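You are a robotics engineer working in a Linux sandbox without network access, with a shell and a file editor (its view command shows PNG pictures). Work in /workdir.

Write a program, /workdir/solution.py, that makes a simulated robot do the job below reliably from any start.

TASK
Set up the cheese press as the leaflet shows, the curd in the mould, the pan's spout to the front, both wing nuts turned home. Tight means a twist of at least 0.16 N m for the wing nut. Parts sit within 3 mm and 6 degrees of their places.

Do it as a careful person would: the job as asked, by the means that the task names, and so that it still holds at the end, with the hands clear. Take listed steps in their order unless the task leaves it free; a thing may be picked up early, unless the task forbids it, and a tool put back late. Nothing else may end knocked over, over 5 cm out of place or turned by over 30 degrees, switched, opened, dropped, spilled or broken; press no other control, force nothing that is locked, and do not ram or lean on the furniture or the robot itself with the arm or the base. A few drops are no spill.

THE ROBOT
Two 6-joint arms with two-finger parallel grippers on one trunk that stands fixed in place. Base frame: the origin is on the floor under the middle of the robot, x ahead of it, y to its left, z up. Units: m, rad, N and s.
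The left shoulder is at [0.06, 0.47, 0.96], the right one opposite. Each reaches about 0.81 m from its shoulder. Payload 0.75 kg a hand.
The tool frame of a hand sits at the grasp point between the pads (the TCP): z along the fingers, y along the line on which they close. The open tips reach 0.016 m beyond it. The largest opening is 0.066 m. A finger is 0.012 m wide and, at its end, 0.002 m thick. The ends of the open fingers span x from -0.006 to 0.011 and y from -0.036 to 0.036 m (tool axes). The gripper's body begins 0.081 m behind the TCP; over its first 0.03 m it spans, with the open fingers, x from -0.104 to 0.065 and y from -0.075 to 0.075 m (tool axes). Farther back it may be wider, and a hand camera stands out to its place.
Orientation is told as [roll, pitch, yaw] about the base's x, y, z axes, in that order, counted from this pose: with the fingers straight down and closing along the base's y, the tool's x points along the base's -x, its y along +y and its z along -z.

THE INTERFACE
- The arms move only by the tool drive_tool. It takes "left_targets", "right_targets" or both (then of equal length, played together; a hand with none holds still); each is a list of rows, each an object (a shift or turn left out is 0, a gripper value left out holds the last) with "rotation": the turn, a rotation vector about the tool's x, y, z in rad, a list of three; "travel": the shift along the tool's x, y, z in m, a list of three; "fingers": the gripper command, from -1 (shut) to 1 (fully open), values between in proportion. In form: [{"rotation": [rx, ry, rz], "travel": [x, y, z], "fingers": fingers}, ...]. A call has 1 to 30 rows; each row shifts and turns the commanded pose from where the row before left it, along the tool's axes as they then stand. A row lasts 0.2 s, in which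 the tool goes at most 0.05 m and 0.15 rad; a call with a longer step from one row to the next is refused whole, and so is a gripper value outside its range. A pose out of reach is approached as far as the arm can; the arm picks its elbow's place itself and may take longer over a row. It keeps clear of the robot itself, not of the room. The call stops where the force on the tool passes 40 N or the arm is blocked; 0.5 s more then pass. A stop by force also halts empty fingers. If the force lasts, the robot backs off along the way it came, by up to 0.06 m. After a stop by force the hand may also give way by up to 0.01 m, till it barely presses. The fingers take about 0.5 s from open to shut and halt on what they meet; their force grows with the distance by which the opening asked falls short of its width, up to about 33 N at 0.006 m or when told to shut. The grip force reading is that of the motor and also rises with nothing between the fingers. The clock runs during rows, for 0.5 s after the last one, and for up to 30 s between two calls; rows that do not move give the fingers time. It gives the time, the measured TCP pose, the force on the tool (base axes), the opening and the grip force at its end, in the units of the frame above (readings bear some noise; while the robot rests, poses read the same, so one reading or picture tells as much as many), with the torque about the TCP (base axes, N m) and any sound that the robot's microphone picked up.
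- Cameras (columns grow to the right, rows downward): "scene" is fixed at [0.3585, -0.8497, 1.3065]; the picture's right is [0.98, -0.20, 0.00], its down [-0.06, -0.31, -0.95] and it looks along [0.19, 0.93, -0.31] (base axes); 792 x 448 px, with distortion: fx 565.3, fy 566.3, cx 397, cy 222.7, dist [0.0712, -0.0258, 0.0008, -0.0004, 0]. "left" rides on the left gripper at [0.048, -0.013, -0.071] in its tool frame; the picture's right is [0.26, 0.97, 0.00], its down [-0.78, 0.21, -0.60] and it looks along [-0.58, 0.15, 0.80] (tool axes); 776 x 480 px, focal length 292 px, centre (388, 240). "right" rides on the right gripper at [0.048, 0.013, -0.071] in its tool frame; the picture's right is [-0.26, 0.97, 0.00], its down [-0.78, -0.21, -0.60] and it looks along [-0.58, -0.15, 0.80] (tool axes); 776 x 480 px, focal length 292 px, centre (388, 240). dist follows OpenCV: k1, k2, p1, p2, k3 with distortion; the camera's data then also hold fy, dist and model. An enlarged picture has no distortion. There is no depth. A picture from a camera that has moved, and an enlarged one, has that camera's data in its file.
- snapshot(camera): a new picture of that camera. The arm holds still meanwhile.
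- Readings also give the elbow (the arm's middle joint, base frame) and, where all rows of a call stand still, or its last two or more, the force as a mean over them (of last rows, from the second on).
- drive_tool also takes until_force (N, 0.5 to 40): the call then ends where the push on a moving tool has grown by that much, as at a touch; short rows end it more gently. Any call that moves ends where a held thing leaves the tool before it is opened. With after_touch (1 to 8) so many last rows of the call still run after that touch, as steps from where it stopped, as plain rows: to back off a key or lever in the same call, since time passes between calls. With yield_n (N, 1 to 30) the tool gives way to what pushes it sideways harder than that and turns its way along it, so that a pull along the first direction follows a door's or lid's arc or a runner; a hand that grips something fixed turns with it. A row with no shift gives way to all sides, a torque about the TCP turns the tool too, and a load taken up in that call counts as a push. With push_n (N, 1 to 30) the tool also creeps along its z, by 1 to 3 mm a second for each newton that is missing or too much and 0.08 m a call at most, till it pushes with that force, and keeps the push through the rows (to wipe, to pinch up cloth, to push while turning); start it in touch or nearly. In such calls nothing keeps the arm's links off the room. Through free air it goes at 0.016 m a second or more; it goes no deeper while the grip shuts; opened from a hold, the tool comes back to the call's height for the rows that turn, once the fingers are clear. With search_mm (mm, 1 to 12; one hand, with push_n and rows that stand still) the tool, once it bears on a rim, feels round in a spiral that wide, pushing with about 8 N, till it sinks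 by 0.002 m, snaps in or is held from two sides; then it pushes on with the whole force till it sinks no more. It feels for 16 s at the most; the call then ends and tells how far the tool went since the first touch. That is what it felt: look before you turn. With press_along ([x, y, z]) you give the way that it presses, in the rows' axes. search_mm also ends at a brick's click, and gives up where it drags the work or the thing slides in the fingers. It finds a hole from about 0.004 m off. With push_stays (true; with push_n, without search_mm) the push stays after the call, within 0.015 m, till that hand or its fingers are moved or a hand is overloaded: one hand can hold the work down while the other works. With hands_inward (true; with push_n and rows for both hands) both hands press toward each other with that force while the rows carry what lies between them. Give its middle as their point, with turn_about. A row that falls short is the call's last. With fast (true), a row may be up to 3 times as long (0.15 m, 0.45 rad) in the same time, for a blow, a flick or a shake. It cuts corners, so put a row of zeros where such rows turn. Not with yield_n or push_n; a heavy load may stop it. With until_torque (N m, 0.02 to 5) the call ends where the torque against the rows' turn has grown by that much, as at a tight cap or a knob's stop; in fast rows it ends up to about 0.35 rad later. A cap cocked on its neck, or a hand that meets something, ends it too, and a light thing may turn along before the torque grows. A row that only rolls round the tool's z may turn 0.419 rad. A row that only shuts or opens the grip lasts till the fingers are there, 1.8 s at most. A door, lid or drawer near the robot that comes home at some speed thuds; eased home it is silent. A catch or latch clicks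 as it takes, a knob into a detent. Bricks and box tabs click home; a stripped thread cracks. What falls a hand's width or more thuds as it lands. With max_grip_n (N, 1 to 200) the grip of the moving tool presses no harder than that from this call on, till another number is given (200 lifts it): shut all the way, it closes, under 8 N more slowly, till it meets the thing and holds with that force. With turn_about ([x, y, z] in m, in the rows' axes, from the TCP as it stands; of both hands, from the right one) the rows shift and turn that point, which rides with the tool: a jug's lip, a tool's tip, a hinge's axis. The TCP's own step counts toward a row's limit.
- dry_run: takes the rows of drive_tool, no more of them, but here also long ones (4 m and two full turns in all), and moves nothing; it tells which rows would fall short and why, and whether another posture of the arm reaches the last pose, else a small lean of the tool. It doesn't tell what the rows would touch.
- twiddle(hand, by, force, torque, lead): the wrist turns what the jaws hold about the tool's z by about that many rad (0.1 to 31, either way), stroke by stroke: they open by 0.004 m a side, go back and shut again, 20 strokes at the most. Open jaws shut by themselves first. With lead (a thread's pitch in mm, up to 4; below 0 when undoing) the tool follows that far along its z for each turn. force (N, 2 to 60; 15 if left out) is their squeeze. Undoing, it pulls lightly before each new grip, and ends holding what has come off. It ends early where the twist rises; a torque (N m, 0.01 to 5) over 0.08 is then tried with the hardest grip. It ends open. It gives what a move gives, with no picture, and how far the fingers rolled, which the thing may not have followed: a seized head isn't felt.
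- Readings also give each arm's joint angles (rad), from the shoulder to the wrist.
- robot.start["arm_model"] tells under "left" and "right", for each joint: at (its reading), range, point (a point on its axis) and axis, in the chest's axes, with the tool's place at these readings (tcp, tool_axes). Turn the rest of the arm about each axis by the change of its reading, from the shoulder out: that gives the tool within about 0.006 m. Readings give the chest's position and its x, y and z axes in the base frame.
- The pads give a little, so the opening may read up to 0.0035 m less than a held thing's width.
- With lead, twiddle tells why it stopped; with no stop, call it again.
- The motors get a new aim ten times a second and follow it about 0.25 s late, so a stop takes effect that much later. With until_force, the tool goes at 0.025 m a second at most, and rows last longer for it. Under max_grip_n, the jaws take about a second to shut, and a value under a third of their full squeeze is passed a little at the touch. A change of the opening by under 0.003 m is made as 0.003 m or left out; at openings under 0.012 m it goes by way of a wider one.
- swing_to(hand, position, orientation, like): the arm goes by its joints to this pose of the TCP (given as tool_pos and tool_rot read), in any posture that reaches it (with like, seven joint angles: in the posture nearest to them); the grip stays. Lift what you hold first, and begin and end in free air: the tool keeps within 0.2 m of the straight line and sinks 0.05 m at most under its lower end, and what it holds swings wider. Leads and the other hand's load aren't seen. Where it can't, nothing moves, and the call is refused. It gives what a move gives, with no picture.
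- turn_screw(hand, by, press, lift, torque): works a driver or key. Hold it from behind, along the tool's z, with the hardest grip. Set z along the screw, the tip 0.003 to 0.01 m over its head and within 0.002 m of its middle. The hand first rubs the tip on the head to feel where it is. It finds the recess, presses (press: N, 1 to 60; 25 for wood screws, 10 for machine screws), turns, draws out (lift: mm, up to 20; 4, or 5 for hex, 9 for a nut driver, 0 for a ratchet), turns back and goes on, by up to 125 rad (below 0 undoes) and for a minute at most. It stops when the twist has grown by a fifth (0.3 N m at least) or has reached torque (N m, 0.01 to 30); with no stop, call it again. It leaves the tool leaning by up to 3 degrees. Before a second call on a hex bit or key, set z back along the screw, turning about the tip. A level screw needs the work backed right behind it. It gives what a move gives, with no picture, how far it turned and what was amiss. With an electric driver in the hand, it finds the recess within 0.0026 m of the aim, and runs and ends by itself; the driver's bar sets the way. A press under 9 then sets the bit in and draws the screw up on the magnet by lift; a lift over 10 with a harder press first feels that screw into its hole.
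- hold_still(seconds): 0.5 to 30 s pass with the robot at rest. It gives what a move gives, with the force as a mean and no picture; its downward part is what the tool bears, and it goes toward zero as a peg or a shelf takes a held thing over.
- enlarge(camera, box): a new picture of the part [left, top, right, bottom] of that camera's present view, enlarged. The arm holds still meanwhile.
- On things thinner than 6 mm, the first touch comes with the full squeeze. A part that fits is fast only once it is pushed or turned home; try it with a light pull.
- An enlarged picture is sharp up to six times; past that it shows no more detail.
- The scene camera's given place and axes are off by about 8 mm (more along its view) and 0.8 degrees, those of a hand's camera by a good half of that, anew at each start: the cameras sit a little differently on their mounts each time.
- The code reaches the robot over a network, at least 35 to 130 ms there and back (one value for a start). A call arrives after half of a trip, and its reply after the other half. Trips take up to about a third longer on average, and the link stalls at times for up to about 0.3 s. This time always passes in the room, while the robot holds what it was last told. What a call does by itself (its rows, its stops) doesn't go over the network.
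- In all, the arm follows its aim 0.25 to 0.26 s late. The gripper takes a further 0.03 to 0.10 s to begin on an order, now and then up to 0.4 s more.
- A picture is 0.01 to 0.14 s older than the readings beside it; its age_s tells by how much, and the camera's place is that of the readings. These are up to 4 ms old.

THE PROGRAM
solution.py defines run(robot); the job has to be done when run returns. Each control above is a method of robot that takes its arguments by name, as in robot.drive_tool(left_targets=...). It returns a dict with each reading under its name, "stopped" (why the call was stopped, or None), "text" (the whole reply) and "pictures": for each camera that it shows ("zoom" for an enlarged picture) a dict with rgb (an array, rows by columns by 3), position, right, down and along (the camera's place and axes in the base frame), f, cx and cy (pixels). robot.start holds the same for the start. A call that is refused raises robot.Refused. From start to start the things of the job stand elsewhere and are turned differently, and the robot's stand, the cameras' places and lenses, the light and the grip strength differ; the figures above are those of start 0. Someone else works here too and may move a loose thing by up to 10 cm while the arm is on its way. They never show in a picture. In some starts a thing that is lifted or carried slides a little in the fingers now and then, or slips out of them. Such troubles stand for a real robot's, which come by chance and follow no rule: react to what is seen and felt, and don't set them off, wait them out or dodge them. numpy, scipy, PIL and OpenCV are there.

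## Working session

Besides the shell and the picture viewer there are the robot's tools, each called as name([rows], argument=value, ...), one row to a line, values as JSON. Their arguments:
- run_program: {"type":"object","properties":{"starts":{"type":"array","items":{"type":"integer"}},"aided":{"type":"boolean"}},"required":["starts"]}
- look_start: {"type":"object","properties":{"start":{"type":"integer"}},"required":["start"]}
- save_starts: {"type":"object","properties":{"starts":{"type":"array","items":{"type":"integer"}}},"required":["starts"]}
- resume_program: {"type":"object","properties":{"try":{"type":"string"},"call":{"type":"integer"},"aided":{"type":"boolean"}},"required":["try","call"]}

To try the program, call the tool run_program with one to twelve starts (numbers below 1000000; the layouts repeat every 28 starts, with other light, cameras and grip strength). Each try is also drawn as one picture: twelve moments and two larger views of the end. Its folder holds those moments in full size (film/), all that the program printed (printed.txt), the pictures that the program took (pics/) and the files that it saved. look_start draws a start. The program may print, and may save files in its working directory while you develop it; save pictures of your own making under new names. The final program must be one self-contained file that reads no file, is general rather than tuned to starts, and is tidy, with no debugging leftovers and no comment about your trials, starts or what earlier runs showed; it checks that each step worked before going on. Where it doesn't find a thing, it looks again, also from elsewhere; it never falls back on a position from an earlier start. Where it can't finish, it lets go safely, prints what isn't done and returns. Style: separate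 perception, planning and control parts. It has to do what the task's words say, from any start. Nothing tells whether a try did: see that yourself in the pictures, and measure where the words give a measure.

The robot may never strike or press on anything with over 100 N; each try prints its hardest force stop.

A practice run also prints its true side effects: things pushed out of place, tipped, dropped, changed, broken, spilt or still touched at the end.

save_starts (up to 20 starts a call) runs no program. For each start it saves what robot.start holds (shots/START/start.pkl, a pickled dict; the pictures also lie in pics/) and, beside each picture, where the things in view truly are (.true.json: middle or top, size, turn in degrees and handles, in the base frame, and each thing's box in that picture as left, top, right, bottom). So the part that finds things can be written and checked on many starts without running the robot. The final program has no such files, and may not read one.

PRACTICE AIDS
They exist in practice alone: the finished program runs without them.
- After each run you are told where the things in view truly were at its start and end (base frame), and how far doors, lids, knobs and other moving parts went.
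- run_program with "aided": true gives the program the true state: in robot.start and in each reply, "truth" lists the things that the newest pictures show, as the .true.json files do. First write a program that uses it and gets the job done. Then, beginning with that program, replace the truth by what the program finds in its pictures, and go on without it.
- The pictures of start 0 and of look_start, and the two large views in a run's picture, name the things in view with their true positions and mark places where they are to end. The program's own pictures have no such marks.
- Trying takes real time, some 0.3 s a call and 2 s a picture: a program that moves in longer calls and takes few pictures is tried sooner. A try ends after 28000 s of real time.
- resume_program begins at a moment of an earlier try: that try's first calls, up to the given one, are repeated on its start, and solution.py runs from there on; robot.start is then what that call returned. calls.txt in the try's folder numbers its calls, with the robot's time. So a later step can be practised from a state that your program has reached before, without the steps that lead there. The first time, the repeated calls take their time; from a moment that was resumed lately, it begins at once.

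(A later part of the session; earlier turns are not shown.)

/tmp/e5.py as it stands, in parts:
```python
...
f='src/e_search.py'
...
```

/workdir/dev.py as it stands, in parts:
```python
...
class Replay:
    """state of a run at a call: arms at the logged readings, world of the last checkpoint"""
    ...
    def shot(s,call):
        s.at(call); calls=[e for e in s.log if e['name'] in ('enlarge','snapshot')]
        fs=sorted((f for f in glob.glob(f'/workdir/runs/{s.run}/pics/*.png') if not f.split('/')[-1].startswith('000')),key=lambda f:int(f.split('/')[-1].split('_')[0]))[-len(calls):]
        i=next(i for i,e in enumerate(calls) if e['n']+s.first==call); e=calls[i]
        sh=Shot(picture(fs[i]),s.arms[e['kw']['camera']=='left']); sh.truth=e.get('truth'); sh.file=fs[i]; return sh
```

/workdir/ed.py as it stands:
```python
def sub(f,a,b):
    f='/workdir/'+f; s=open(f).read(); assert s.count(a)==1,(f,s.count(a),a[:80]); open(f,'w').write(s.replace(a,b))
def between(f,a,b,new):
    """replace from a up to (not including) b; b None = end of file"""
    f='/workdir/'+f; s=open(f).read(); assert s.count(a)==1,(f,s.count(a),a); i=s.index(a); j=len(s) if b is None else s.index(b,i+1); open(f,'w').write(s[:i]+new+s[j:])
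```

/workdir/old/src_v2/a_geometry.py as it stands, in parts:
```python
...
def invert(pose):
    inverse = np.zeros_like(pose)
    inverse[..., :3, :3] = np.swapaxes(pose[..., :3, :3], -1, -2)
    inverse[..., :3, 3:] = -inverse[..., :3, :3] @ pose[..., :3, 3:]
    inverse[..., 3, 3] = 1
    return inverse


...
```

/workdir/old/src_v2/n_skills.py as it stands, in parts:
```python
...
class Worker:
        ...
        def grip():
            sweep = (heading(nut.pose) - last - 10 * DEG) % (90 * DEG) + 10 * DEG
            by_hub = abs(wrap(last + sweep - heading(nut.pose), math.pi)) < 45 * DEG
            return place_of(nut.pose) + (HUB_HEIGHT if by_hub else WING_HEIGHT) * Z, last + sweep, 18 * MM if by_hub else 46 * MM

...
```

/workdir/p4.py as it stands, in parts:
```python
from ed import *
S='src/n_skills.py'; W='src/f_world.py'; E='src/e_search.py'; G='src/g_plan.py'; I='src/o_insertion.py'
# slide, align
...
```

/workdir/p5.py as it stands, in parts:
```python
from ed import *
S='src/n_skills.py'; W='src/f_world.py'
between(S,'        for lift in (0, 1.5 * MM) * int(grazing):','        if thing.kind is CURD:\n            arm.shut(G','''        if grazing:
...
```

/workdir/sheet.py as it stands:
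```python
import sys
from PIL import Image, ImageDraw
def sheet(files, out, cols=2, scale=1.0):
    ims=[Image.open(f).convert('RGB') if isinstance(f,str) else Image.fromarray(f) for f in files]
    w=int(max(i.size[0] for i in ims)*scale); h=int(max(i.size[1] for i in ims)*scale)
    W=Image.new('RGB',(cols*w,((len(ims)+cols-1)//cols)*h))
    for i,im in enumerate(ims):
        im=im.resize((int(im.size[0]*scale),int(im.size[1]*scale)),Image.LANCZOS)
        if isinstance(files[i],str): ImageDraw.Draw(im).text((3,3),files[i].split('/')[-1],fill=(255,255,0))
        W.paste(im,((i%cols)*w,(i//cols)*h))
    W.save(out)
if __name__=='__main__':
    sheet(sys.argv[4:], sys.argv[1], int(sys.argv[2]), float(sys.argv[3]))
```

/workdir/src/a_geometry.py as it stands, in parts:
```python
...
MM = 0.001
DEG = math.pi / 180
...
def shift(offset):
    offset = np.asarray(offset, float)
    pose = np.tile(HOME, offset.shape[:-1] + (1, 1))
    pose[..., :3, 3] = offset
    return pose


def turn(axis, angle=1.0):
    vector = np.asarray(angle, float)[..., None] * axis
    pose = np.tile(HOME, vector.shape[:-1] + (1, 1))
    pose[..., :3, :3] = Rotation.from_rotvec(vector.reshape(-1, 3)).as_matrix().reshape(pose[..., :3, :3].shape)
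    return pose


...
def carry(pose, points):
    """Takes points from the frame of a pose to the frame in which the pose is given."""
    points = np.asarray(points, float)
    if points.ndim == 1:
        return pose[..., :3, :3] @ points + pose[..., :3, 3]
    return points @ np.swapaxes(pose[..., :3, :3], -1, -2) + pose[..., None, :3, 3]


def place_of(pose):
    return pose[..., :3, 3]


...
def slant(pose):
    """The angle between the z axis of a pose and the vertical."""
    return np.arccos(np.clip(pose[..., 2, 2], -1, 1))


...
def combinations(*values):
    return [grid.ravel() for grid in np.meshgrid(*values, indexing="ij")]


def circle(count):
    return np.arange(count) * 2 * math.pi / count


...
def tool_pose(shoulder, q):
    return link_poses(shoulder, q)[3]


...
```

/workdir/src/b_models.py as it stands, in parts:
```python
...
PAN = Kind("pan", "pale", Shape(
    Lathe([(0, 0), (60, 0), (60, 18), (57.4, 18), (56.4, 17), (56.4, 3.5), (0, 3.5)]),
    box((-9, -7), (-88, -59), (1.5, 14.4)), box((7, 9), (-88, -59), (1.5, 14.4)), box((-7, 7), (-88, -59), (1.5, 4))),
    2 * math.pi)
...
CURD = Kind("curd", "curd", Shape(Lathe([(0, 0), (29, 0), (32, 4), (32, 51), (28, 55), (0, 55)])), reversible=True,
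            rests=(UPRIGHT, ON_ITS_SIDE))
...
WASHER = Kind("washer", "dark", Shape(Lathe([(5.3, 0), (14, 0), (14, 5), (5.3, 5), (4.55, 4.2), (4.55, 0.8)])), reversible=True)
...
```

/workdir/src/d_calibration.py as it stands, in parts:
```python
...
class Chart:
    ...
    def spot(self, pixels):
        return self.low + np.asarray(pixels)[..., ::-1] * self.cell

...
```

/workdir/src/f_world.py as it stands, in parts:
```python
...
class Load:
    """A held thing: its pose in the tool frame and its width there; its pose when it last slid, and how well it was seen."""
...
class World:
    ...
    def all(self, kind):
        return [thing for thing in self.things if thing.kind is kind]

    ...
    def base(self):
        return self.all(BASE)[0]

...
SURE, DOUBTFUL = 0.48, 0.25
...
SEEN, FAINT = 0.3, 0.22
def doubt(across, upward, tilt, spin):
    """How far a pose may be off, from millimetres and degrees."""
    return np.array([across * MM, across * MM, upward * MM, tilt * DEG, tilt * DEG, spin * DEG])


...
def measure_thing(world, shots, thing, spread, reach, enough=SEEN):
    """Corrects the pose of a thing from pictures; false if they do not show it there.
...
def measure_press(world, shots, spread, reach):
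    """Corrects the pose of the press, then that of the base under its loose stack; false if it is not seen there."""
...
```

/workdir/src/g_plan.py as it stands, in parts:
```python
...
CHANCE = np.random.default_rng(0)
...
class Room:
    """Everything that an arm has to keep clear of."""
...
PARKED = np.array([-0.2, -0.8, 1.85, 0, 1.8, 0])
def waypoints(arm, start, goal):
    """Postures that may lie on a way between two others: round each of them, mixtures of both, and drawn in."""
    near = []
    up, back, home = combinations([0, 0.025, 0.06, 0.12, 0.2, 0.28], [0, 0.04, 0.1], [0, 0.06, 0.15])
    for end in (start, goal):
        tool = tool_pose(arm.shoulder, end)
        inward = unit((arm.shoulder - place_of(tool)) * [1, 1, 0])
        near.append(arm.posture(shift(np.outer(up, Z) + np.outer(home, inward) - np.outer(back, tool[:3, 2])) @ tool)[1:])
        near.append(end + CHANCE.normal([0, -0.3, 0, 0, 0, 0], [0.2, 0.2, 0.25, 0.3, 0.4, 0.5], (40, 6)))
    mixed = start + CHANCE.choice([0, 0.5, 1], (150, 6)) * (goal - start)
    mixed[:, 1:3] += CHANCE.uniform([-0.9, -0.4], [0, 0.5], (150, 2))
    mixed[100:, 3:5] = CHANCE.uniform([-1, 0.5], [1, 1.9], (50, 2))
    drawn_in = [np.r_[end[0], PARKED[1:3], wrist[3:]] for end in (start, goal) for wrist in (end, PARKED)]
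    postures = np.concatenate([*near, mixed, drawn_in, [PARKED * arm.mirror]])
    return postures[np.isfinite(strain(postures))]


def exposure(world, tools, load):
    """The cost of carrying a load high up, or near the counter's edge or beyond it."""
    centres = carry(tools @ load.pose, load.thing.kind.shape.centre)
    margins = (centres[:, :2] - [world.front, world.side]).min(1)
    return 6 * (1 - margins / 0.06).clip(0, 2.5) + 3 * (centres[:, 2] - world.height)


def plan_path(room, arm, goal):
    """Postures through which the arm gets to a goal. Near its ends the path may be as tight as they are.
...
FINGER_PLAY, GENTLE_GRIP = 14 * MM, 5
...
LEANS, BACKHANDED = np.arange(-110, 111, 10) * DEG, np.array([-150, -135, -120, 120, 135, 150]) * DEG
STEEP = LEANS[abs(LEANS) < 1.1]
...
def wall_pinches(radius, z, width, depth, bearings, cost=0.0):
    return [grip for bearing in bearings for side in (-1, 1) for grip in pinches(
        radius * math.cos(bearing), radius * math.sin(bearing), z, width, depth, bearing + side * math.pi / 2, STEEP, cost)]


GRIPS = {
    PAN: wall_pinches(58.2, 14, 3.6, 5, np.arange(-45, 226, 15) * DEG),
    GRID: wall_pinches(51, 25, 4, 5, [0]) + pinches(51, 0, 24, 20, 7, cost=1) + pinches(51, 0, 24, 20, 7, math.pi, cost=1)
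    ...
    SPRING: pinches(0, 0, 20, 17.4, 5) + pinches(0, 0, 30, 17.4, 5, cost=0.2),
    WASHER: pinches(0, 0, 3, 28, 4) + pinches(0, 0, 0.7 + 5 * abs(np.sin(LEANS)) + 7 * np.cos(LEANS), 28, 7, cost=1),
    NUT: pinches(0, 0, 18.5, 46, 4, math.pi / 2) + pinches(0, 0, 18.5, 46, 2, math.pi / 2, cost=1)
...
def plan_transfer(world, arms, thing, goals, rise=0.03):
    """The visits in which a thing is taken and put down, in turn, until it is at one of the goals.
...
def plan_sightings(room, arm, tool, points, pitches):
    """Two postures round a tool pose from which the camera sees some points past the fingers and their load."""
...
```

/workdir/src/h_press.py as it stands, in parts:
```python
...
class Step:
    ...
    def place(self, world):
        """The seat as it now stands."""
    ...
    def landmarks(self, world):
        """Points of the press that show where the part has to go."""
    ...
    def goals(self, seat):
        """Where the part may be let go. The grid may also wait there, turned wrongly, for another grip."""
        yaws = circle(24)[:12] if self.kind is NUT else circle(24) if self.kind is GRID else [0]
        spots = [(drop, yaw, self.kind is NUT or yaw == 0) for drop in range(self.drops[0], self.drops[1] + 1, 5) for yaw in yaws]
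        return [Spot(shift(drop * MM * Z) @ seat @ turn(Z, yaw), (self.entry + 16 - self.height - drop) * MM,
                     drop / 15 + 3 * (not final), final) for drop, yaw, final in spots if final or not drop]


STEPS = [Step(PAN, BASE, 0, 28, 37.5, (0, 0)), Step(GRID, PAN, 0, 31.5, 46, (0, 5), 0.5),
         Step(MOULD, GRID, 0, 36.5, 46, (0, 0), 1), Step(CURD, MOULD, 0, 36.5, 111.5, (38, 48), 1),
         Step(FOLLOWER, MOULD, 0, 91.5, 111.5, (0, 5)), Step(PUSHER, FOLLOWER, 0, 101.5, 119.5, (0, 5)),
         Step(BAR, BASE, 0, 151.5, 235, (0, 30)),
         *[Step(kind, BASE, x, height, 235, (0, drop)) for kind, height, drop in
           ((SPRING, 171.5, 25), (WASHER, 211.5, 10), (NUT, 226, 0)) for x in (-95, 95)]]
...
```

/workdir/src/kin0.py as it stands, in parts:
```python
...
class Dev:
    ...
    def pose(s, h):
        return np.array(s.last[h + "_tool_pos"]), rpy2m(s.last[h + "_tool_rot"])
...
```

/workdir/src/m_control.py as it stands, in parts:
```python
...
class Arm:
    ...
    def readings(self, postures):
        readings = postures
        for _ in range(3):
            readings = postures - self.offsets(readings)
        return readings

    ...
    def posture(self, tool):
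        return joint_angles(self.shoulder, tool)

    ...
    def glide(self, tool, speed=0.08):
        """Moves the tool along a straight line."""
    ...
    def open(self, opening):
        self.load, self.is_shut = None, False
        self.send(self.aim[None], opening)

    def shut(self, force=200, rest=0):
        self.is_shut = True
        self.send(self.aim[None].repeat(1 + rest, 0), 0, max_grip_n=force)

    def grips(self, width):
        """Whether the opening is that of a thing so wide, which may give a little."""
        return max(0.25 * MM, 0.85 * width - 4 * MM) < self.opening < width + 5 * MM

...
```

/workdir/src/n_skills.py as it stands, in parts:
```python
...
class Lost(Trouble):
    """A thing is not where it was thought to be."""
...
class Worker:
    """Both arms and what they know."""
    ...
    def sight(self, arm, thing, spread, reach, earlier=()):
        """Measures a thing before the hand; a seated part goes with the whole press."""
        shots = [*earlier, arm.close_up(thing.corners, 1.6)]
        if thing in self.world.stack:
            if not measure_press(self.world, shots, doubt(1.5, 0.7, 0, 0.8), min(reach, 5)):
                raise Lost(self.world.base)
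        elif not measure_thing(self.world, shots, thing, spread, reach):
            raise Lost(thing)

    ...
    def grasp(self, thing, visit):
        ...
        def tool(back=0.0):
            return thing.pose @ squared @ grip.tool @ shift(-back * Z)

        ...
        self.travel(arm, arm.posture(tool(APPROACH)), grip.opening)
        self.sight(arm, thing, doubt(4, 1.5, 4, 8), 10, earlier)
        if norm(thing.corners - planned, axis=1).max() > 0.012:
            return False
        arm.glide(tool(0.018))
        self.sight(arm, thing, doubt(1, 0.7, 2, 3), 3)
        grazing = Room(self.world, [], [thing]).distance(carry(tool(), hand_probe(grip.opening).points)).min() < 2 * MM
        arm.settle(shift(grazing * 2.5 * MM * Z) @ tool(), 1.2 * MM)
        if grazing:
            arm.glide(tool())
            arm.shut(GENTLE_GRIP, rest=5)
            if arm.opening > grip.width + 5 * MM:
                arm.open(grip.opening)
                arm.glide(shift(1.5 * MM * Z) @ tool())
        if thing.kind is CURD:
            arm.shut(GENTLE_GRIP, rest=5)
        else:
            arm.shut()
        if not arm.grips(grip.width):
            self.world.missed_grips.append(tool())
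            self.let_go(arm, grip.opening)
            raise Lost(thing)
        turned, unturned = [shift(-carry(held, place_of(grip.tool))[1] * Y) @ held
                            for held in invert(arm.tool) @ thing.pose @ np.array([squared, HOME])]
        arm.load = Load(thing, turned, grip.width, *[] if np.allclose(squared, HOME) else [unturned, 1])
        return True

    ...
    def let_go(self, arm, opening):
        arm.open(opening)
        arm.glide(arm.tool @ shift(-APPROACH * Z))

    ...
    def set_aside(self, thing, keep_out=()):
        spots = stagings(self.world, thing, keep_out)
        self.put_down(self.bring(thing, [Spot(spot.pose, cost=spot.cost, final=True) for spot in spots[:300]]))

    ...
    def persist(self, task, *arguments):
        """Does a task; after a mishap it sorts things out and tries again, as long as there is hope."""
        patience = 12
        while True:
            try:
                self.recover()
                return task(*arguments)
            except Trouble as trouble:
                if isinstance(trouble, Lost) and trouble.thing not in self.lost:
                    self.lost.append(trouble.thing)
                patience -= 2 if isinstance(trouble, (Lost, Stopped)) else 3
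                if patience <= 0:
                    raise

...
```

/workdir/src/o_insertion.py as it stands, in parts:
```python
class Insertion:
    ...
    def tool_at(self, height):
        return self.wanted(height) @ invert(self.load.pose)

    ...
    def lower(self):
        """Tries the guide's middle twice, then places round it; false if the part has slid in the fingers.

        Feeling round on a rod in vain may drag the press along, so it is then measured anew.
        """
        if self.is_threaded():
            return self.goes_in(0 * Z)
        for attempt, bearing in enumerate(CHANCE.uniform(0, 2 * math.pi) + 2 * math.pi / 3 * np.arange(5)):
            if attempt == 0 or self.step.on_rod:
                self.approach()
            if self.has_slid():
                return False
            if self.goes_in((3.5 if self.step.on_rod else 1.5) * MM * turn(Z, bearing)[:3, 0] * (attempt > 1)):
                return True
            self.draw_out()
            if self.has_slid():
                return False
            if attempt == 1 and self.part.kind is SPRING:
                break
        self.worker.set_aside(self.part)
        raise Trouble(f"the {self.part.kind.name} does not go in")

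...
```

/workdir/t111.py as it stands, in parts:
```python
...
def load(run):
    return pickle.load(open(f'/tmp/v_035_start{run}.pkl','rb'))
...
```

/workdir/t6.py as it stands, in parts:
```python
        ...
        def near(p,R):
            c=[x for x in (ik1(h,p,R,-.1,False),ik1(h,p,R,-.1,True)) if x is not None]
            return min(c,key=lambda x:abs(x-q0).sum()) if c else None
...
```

```bash
cd /workdir && python3 - <<'E'
from ed import *
between('src/n_skills.py','''        if grazing:
            arm.glide(tool())''','''        turned, unturned = [''','''        for lift in np.arange(3 * grazing) * 1.5 * MM:
            if arm.is_shut:
                arm.open(grip.opening)
            arm.glide(shift(lift * Z) @ tool())
            arm.shut(GENTLE_GRIP, rest=5)
            if arm.opening < grip.width + 5 * MM:
                break
        if thing.kind is CURD:
            arm.shut(GENTLE_GRIP, rest=5)
        elif not arm.is_shut or arm.grips(grip.width):
            arm.shut()
        if not arm.grips(grip.width):
            self.world.missed_grips.append(tool())
            self.let_go(arm, grip.opening)
            raise Lost(thing)
''')
sub('src/n_skills.py',"elif not measure_thing(self.world, shots, thing, spread, reach):","elif not measure_thing(self.world, shots, thing, spread, reach, SURE if thing.kind is WASHER else SEEN):")
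sub('src/g_plan.py',"7 * np.cos(LEANS), 28, 7, cost=1)","7 * np.cos(LEANS), 28, 7, cost=2)")
sub('src/g_plan.py',"PAN: wall_pinches(58.2, 14, 3.6, 5,","PAN: wall_pinches(58.2, 6 + 6 * abs(np.sin(STEEP)) + 5 * np.cos(STEEP), 3.6, 5,")
E
cat ed.py; grep -n "def grasp" -A42 src/n_skills.py | tail -28; cat src/p_turning.py; for s in 31 32 34 38 50 54 55; do echo == $s; grep -A6 " tighten" runs/037_start$s/log.txt | grep -E "STROKE|!!" | cut -c1-170 | sed 's/ r[0-9]* *STROKE//'; done
```

```text
def sub(f,a,b):
    f='/workdir/'+f; s=open(f).read(); assert s.count(a)==1,(f,s.count(a),a[:80]); open(f,'w').write(s.replace(a,b))
def between(f,a,b,new):
    """replace from a up to (not including) b; b None = end of file"""
    f='/workdir/'+f; s=open(f).read(); assert s.count(a)==1,(f,s.count(a),a); i=s.index(a); j=len(s) if b is None else s.index(b,i+1); open(f,'w').write(s[:i]+new+s[j:])
186-        if norm(thing.corners - planned, axis=1).max() > 0.012:
187-            return False
188-        arm.glide(tool(0.018))
189-        self.sight(arm, thing, doubt(1, 0.7, 2, 3), 3)
190-        grazing = Room(self.world, [], [thing]).distance(carry(tool(), hand_probe(grip.opening).points)).min() < 2 * MM
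191-        arm.settle(shift(grazing * 2.5 * MM * Z) @ tool(), 1.2 * MM)
192-        for lift in np.arange(3 * grazing) * 1.5 * MM:
193-            if arm.is_shut:
194-                arm.open(grip.opening)
195-            arm.glide(shift(lift * Z) @ tool())
196-            arm.shut(GENTLE_GRIP, rest=5)
197-            if arm.opening < grip.width + 5 * MM:
198-                break
199-        if thing.kind is CURD:
200-            arm.shut(GENTLE_GRIP, rest=5)
201-        elif not arm.is_shut or arm.grips(grip.width):
202-            arm.shut()
203-        if not arm.grips(grip.width):
204-            self.world.missed_grips.append(tool())
205-            self.let_go(arm, grip.opening)
206-            raise Lost(thing)
207-        turned, unturned = [shift(-carry(held, place_of(grip.tool))[1] * Y) @ held
208-                            for held in invert(arm.tool) @ thing.pose @ np.array([squared, HOME])]
209-        arm.load = Load(thing, turned, grip.width, *[] if np.allclose(squared, HOME) else [unturned, 1])
210-        return True
211-
212-    def take(self, thing, visit):
213-        arm = visit.arm


class Turning:
    """Turns a nut on its rod with a leaning hand, which grips it by the hub or by the wing tips, whichever is at hand."""

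    LOW = 0.222
    SNUG, TIGHT = 0.14, 0.3

    def __init__(self, worker, step):
        self.worker, self.world, self.step = worker, worker.world, step
        self.nut, self.strokes = worker.world.seated[step], None

    @property
    def height(self):
        return difference(self.world.base.pose, self.nut.pose)[2]

    def plan(self, wings=None):
        arms = self.worker.arms
        return plan_strokes(Room(self.world, arms, [self.nut]), arms, self.step.place(self.world), wings)

    def watch(self):
        if not measure_nut(self.world, self.strokes.arm.close_up(self.nut.corners, 1.8), self.nut):
            raise Lost(self.world.base)

    def reach(self, strokes):
        """Puts an open hand round the nut."""
        self.leave()
        self.strokes, arm = strokes, strokes.arm

        def tool():
            return stroke_tools(place_of(self.nut.pose) + WING_HEIGHT * Z, strokes.middle - 15 * DEG, strokes.lean)

        self.worker.travel(arm, arm.posture(tool() @ shift(-APPROACH * Z)), STROKE_OPENING)
        self.watch()
        arm.glide(tool())
        self.watch()
        self.face()

    def leave(self):
        if self.strokes:
            self.worker.let_go(self.strokes.arm, STROKE_OPENING)

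    def swing(self, point, bearing, speed, **options):
        """Takes the hand round the rod to a bearing."""
        arm = self.strokes.arm
        now = bearing + wrap(heading(arm.tool, 1) - math.pi / 2 - bearing)
        tools = stroke_tools(point, np.linspace(now, bearing, 12)[1:], self.strokes.lean)
        arm.follow([arm.posture(tools)], speed, **options)

    def face(self):
        """Goes to where the next stroke begins, and measures the nut."""
        self.swing(*self.strokes.grip(self.nut.pose)[:2], 0.2, rest=1)
        self.watch()

    def stroke(self, most, likely, speed, torque):
        """Turns the nut clockwise until it resists with a torque; returns how far it went, and how far it should have."""
        arm, nut, before = self.strokes.arm, self.nut, heading(self.nut.pose)
        point, first, width = self.strokes.grip(nut.pose)
        sweep = min(most, max(first - self.strokes.last, 15 * DEG))
        arm.settle(stroke_tools(point, first, self.strokes.lean), 1.2 * MM)
        arm.shut()
        if not arm.grips(width):
            raise Trouble("the nut was not gripped")
        start = heading(arm.tool, 1)
        with contextlib.suppress(Stopped):
            self.swing(point, first - sweep, speed, rest=2, until_torque=torque)
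        turned = min(wrap(start - heading(arm.tool, 1)), likely)
        nut.pose = nut.pose @ turn(Z, -turned) @ shift(-PITCH * turned / (2 * math.pi) * Z)
        arm.open(STROKE_OPENING)
        arm.anchor()
        self.face()
        return wrap(before - heading(nut.pose)), sweep

    def run_down(self):
        """Turns the nut until it resists low on the rod."""
        for _ in range(45):
            turned, sweep = self.stroke(math.pi, math.pi, 0.06, self.SNUG)
            if turned < sweep - 10 * DEG and self.height < self.LOW:
                return
        raise Trouble("the nut does not run down")

    def by_wings(self):
        return self.strokes.grip(self.nut.pose)[2] > NUT_HUB

    def tighten(self):
        """Whether the nut withstands two hard twists in a row.

        The strokes are too short for the wing tips to slip off; round the hub the fingers slip until one meets a wing.
        """
        if not self.by_wings():
            with contextlib.suppress(NoWay):
                self.reach(self.plan(heading(self.nut.pose)))
        firm = 0
        for _ in range(8):
            turned, _ = self.stroke((9 if self.by_wings() else 45) * DEG, 5 * DEG, 0.03, self.TIGHT)
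            firm = firm + 1 if abs(turned) < 4 * DEG else 0
            if firm == 2:
                return True
        return False

    def run(self):
        self.worker.look_into_press()
        off = (place_of(self.step.place(self.world)) - place_of(self.nut.pose)) * [1, 1, 0]
        self.nut.pose = shift(off) @ self.nut.pose
        for _ in range(4):
            self.reach(self.plan())
            self.run_down()
            if self.tighten():
                return self.leave()
        raise Trouble("the nut does not get tight")
== 31
#1067 t1908 WING 0.3 8/9 h217.8 y140 TRUE z218 y140 b-90 w44.8 Mz 0.32  
== 32
#669 t1073 WING 0.3 9/9 h216.9 y132 TRUE z218 y132 b175 w44.8 Mz 0.28  
== 34
#1110 t1936 WING 0.3 6/9 h217.7 y-119 TRUE z218 y61 b88 w44.9 Mz 0.33  
== 38
#738 t1314 r2689     !! plan_strokes NoWay no arm can turn the nut
#745 t1329 hub 0.3 1/39 h217.3 y128 TRUE z218 y129 b-171 w19.3 Mz 0.03  row 15 (left torque grew by the amount a 
#927 t1735 WING 0.3 -0/9 h218.2 y-170 TRUE z218 y-169 b-169 w44.8 Mz 0.36  
== 50
#720 t1242 WING 0.3 8/9 h217.6 y46 TRUE z218 y-134 b-74 w44.7 Mz 0.42  
== 54
#691 t1231 WING 0.3 8/9 h217.6 y123 TRUE z218 y-57 b89 w44.8 Mz 0.40  
== 55
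#759 t1351 WING 0.3 9/9 h217.7 y148 TRUE z218 y-32 b97 w44.9 Mz 0.16  
```

```bash
cd /workdir && for s in 31 32 34 38 50 54 55; do echo == $s; grep -E "STROKE \w+ 0.3|turn_home  " runs/037_start$s/log.txt | grep -v checkpoint | awk '/turn_home/{printf "\n  nut:"} /STROKE/{printf " [%s %s %s Mz%s%s]",$5,$7,$13,$16,($17?" stop":"")}'; echo; done; python3 lint.py
```

```text
== 31

  nut: [WING 8/9 b-90 Mz0.51] [WING 3/9 b-90 Mz0.62] [WING -0/9 b-90 Mz0.60]
  nut: [WING 8/9 b-90 Mz0.32] [WING 5/9 b-90 Mz0.55] [WING 0/9 b-90 Mz0.44] [WING -0/9 b-90 Mz0.46]
== 32

  nut: [WING 9/9 b175 Mz0.28] [WING 3/9 b175 Mz0.33] [WING 0/9 b175 Mz0.44]
  nut: [WING 9/9 b176 Mz0.51] [WING 2/9 b176 Mz-0.08 stop] [WING -1/9 b176 Mz-0.52 stop]
== 34

  nut: [WING 5/9 b88 Mz0.36] [WING 5/9 b88 Mz0.41] [WING 0/9 b88 Mz0.37] [WING -0/9 b88 Mz0.37]
  nut: [WING 6/9 b88 Mz0.33] [WING 2/9 b88 Mz-0.26 stop] [WING 1/9 b88 Mz-0.09 stop]
== 38

  nut: [hub 1/39 b-171 Mz0.03 stop] [hub -0/38 b-171 Mz0.02 stop]
  nut: [WING -0/9 b-169 Mz0.36] [WING 0/9 b-169 Mz0.42]
== 50

  nut: [WING 8/9 b-74 Mz0.42] [WING 0/9 b-74 Mz0.04 stop] [WING 0/9 b-74 Mz-0.26 stop]
  nut: [WING 5/9 b-77 Mz0.55] [WING 0/9 b-77 Mz0.52] [WING -0/9 b-77 Mz0.49]
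== 54

  nut: [WING 8/9 b89 Mz0.40] [WING 3/9 b89 Mz-0.36 stop] [WING -1/9 b89 Mz-0.36 stop]
  nut: [WING 9/9 b91 Mz0.33] [WING 3/9 b90 Mz-0.33 stop] [WING -1/9 b90 Mz-0.38 stop]
== 55

  nut: [WING 9/9 b97 Mz0.16] [WING 7/9 b97 Mz0.22] [WING 1/9 b97 Mz0.42] [WING -0/9 b97 Mz-0.27 stop]
  nut: [WING 6/9 b96 Mz-0.09 stop] [WING -1/9 b96 Mz0.41] [WING -0/9 b96 Mz0.50]
unused globals: ['run']
unknown attrs: ['equations', 'neighbors', 'simplices', 'detect', 'pt', 'compute', 'response', 'knnMatch', 'queryIdx', 'trainIdx', 'start', 'Refused', 'swing_to', 'drive_tool', 'enlarge']
long lines: 3 max 133
```

```bash
cd /workdir && python3 - <<'E'
from ed import *
sub('src/o_insertion.py','''        self.worker.set_aside(self.part)
        raise''','''        self.world.missed_grips.append(self.tool_at(self.release))
        self.worker.set_aside(self.part)
        raise''')
sub('src/n_skills.py',"patience = 12","patience = 16")
sub('src/n_skills.py',"(Lost, Stopped)) else 3","(Lost, Stopped)) else 4")
E
cat > t124.py <<'E'
import os; os.environ['OMP_NUM_THREADS']='1'; os.environ['OPENBLAS_NUM_THREADS']='1'
exec(open('dev.py').read()); cv2.setNumThreads(1)
# pan: plan, sightings and path with the new costs
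for run in sys.argv[1:]:
    S=sorted(int(f.split('_')[-1][:-4]) for f in glob.glob(f'/workdir/runs/{run}/state_*.pkl'))
    n=[k for k in S if not Replay(run,k).world.seated][-1]; R=Replay(run,n); W=R.world
    for a in R.arms: a.reading=PARKED*a.mirror
    step=STEPS[0]; th=W.all(PAN)[0]; t0=time.time(); V=plan_transfer(W,R.arms,th,step.goals(step.place(W)))
    v=V[-1]; a=v.arm; a.load=Load(th,invert(v.grip.tool),v.grip.width); a.opening=.002
    a.reading=a.readings(a.posture(shift(.03*Z)@V[-2].spot.pose@V[-2].grip.tool)); th.pose=V[-2].spot.pose
    room=Room(W,R.arms,[th]); tool=shift(.022*Z)@v.spot.pose@v.grip.tool
    Q=plan_sightings(room,a,tool,step.landmarks(W),[0]); P=plan_path(room,a,Q[0]); path=np.concatenate([np.linspace(x,y,8) for x,y in itertools.pairwise([a.q,*P])])
    C=carry(tool_pose(a.shoulder,path)@a.load.pose,PAN.shape.centre)
    print(run,len(V),[(v.arm.side,round(180-slant(v.spot.pose@v.grip.tool)/DEG),round(float(v.cost),1)) for v in V],'front %.0f'%(W.front*1e3),'sight',[(carry(tool_pose(a.shoulder,q)@a.load.pose,PAN.shape.centre)*1e3).round() for q in Q],'min x %.0f max z %.0f'%(C[:,0].min()*1e3,C[:,2].max()*1e3),'%.0fs'%(time.time()-t0),flush=True)
E
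(timeout 200 python3 t124.py 037_start{29,31,32,34,36} > /tmp/a.txt 2>&1 &); timeout 200 python3 t124.py 037_start{53,38,50,54,55}; sleep 3; cat /tmp/a.txt; grep -h -m1 -A1 "fit  step0:pan" runs/037_*/log.txt | grep -c plan_tr
```

```text
037_start53 2 [('right', 37, 0.1), ('right', 60, 0.9)] front 280 sight [array([ 352.,  -71., 1003.]), array([ 315., -185., 1003.])] min x 321 max z 1133 1s
037_start38 2 [('left', 40, 0.0), ('left', 40, 1.2)] front 278 sight [array([375., 215., 979.]), array([408., 158., 979.])] min x 372 max z 1099 1s
037_start50 2 [('left', 40, 0.3), ('left', 40, 0.4)] front 278 sight [array([ 433.,  160., 1004.]), array([ 365.,  135., 1004.])] min x 418 max z 1223 1s
037_start54 4 [('left', 10, 0.0), ('left', 10, 0.1), ('left', 30, 0.1), ('left', 30, 0.0)] front 328 sight [array([ 415.,   -4., 1004.]), array([ 393.,    8., 1044.])] min x 415 max z 1247 1s
037_start55 2 [('left', 0, 0.1), ('left', 0, 0.2)] front 278 sight [array([ 358.,   26., 1003.]), array([404.,  14., 978.])] min x 355 max z 1265 1s
037_start29 2 [('left', 40, 0.8), ('left', 40, 0.4)] front 280 sight [array([ 408.,  203., 1044.]), array([ 386.,   56., 1004.])] min x 408 max z 1065 1s
037_start31 2 [('left', 30, 0.5), ('left', 30, 0.2)] front 280 sight [array([ 329.,  -22., 1003.]), array([398.,   3., 978.])] min x 329 max z 1214 1s
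037_start32 4 [('left', 40, 0.0), ('left', 40, 0.1), ('left', 50, 0.1), ('left', 50, 1.3)] front 278 sight [array([ 508.,   31., 1044.]), array([ 428.,  -18., 1044.])] min x 508 max z 1044 1s
037_start34 2 [('left', 1, 0.0), ('left', 0, 0.0)] front 288 sight [array([ 372.,  165., 1004.]), array([ 354.,  140., 1004.])] min x 372 max z 1262 1s
037_start36 2 [('left', 0, 0.0), ('left', 0, 1.5)] front 282 sight [array([337., 156., 979.]), array([ 383.,  143., 1004.])] min x 337 max z 1133 1s
0
```

```bash
cd /workdir && for s in 32 54 34 55; do grep -h -m1 -A1 "[0-9]  fit  step0:pan" runs/037_start$s/log.txt | tail -1 | cut -c1-260; done; python3 - <<'E'
from ed import *
sub('src/g_plan.py','''    up, back, home = combinations([0, 0.025, 0.06, 0.12, 0.2, 0.28], [0, 0.04, 0.1], [0, 0.06, 0.15])
''','''    up, back, home = combinations([0, 0.025, 0.06, 0.12, 0.2, 0.28], [0, 0.04, 0.1], [0, 0.06, 0.15])
    bearing, away, rise = combinations(circle(8), [0.06, 0.12, 0.18], [0.02, 0.07] if arm.load else [])
''')
sub('src/g_plan.py','''        near.append(end + CHANCE''','''        near.append(arm.posture(shift(turn(Z, bearing)[:, :3, 0] * away[:, None] + np.outer(rise, Z)) @ tool))
        near.append(end + CHANCE''')
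sub('src/g_plan.py',"+ 3 * (centres[:, 2] - world.height)","+ 8 * (centres[:, 2] - world.height)")
E
(timeout 200 python3 t124.py 037_start{29,31,32,34,36} > /tmp/a.txt 2>&1 &); timeout 200 python3 t124.py 037_start{38,50,54,55}; sleep 5; cat /tmp/a.txt; grep -n "^def turn" -A12 src/a_geometry.py;  grep -n "^def combinations" -A4 src/a_geometry.py
```

```text
#86 t150 r464   plan_transfer -> [<left lean 39 az 37 at [523. 330. 926.] c0.0> <left lean 40 az -95 at [527. 306. 925.] c0.1> <left lean 50 az -125 at [527. 306. 925.] c0.1> <left lean 50 az -93 at [ 427. -122.  943.] c1.3 FINAL>] 1s
#93 t184 r482   plan_transfer -> [<left lean 29 az 46 at [562. 389. 926.] c0.0> <left lean 30 az -66 at [564. 339. 925.] c0.0> <left lean 30 az 8 at [564. 339. 925.] c0.2> <left lean 30 az -61 at [422. -16. 943.] c0.0 FINAL>] 1s
#134 t240 r618   plan_transfer -> [<left lean 0 az -10 at [511. 590. 927.] c0.0> <left lean 0 az -87 at [383. 164. 943.] c0.0 FINAL>] 0s
#122 t257 r674   plan_transfer -> [<left lean 0 az 54 at [520. 443. 926.] c0.1> <left lean 0 az -113 at [369.  25. 942.] c0.2 FINAL>] 0s
037_start38 2 [('left', 40, 0.0), ('left', 40, 1.2)] front 278 sight [array([375., 215., 979.]), array([408., 158., 979.])] min x 375 max z 1041 1s
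037_start50 2 [('left', 40, 0.3), ('left', 40, 0.4)] front 278 sight [array([ 433.,  160., 1004.]), array([ 365.,  135., 1004.])] min x 433 max z 1124 2s
037_start54 4 [('left', 10, 0.0), ('left', 10, 0.0), ('left', 20, 0.7), ('left', 20, 2.0)] front 328 sight [array([ 386.,  -17., 1004.]), array([ 411.,  -17., 1004.])] min x 386 max z 1253 3s
037_start55 2 [('left', 0, 0.1), ('left', 0, 0.2)] front 278 sight [array([ 358.,   26., 1003.]), array([404.,  14., 978.])] min x 358 max z 1152 2s
037_start29 2 [('left', 40, 0.8), ('left', 40, 0.4)] front 280 sight [array([ 408.,  203., 1044.]), array([ 386.,   56., 1004.])] min x 408 max z 1044 1s
037_start31 2 [('left', 30, 0.5), ('left', 30, 0.2)] front 280 sight [array([ 329.,  -22., 1003.]), array([398.,   3., 978.])] min x 329 max z 1214 1s
037_start32 4 [('left', 40, 0.0), ('left', 40, 0.1), ('left', 50, 0.1), ('left', 50, 1.3)] front 278 sight [array([ 508.,   31., 1044.]), array([ 428.,  -18., 1044.])] min x 508 max z 1044 1s
037_start34 2 [('left', 1, 0.0), ('left', 0, 0.0)] front 288 sight [array([ 372.,  165., 1004.]), array([ 354.,  140., 1004.])] min x 372 max z 1262 2s
037_start36 2 [('left', 0, 0.0), ('left', 0, 1.5)] front 282 sight [array([337., 156., 979.]), array([ 383.,  143., 1004.])] min x 337 max z 1133 1s
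59:def turn(axis, angle=1.0):
60-    vector = np.asarray(angle, float)[..., None] * axis
61-    pose = np.tile(HOME, vector.shape[:-1] + (1, 1))
62-    pose[..., :3, :3] = Rotation.from_rotvec(vector.reshape(-1, 3)).as_matrix().reshape(pose[..., :3, :3].shape)
63-    return pose
64-
65-
66-def nudge(step):
67-    """The pose of a shift and a rotation vector."""
68-    return shift(step[..., :3]) @ turn(step[..., 3:])
69-
70-
71-def difference(a, b):
108:def combinations(*values):
109-    return [grid.ravel() for grid in np.meshgrid(*values, indexing="ij")]
110-
111-
112-def circle(count):
```

```bash
cd /workdir && cat > t125.py <<'E'
exec(open('dev.py').read())
R=Replay('037_start55',300); W=R.world; a=R.arms[0]; a.reading=PARKED*a.mirror; a.opening=.066
for q in Worker.LOOKOUTS[:3]:
    t0=time.time(); print(len(plan_path(Room(W,R.arms,[],R.arms[1].bodies),a,q)),'%.1f'%(time.time()-t0))
s=R.shot(301); print(measure_press(W,[s],doubt(2,.7,0,1),8),place_of(W.base.pose))
E
python3 t125.py && rm -rf old/src_038 && cp -r src old/src_038 && python3 mk.py full
```

```text
1 0.2
1 0.0
1 0.0
True [0.37 0.02 0.91]
3113 lines
```

```bash
cd /workdir && ps aux --sort=-%mem | head -5 && free -m && wc -l solution.py && tail -5 solution.py && cat mk.py
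```

```text
USER       PID %CPU %MEM    VSZ   RSS TTY      STAT START   TIME COMMAND
root         1  0.3  0.3  65220 14592 ?        S<Ll 05:48   3:24 /process_api --firecracker-init --addr 0.0.0.0:2024 --max-ws-buffer-size 32768 --block-local-connections --log-vsock-port 5002 --control-vsock-port 5001 --listen-vsock-port 2024 --tcp-readiness-only --auth-required
agent    22240  0.0  0.1   7112  4228 ?        R    23:49   0:00 ps aux --sort=-%mem
agent      440  0.0  0.0   6236  3716 ?        Ss   05:48   0:02 bash /dev/fd/3
               total        used        free      shared  buff/cache   available
Mem:            3984         372        3193          13         684        3612
Swap:              0           0           0
3113 solution.py
            main(w)
        else: _final_run(robot)
    except Exception:
        print(''.join(_tb.format_exc().splitlines(True)[-8:])); L(_tb.format_exc())
    import resource; L('end', resource.getrusage(0).ru_maxrss // 1024, 'MB'); robot.save()
"""mk.py final | full | exp/x.py s1 s2 ... | exp/x.py RUN:call"""
import sys, glob, pickle, zlib, base64, os, numpy as np, json, py_compile
src=''.join(open(f).read() for f in sorted(glob.glob('/workdir/src/[a-z]_*.py')))
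a=sys.argv[1:]
if a[0]!='final':
    states={}
    if len(a)>1 and ':' in a[1]:
        states=dict(resume=[])
        for x in a[1:]:
            r,c=x.split(':'); lg=pickle.load(open(f'/workdir/runs/{r}/log.pkl','rb')); first=int(open(f'/workdir/runs/{r}/log.txt').readline()[1:].split()[0]); first=first-2 if first>8 else 0
            e=next(e for e in lg if e['n']+first==int(c))
            states['resume'].append((np.r_[e['left_tool_pos'],e['right_tool_pos'],e['time_s']/1000],int(c),pickle.load(open(f'/workdir/runs/{r}/state_{c}.pkl','rb'))))
    else:
        for s in map(int,a[1:]):
            run=('010' if s<6 else '013' if s<17 else '019')+'_start%d'%s
            h,things,fx,bd,fr,sd=pickle.load(open('/workdir/old/w%d.pkl'%s,'rb')); c=pickle.load(open(f'/workdir/runs/{run}/cal.pkl','rb'))[1]
            key=tuple(pickle.load(open(f'/workdir/shots/{s}/start.pkl','rb'))['pictures']['scene']['position'])
            states[key]=dict(cal=[c['right'],c['left']],h=h,things=things,fx=fx,front=fr,side=sd,bd=np.packbits(bd<0),seated=[])
    src+=open('/workdir/src/tap.txt').read()+"STATES = %r\n"%base64.b64encode(zlib.compress(pickle.dumps(states)))
    src+="TRACE_METHODS = 'get_to_know find_again find_front take put_down drag place_base insert fit set_aside turn_home look_round hand_over centre_curd align slide shed withdraw'.split(); MARKS = ('fit', 'place_base', 'turn_home', 'find_front', 'withdraw')\n"
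    src+=open('/workdir/exp/harness.txt').read()
    if a[0]!='full': src+=open(a[0]).read()
open('/workdir/solution.py','w').write(src); py_compile.compile('/workdir/solution.py',doraise=True); print(src.count('\n'),'lines')
```

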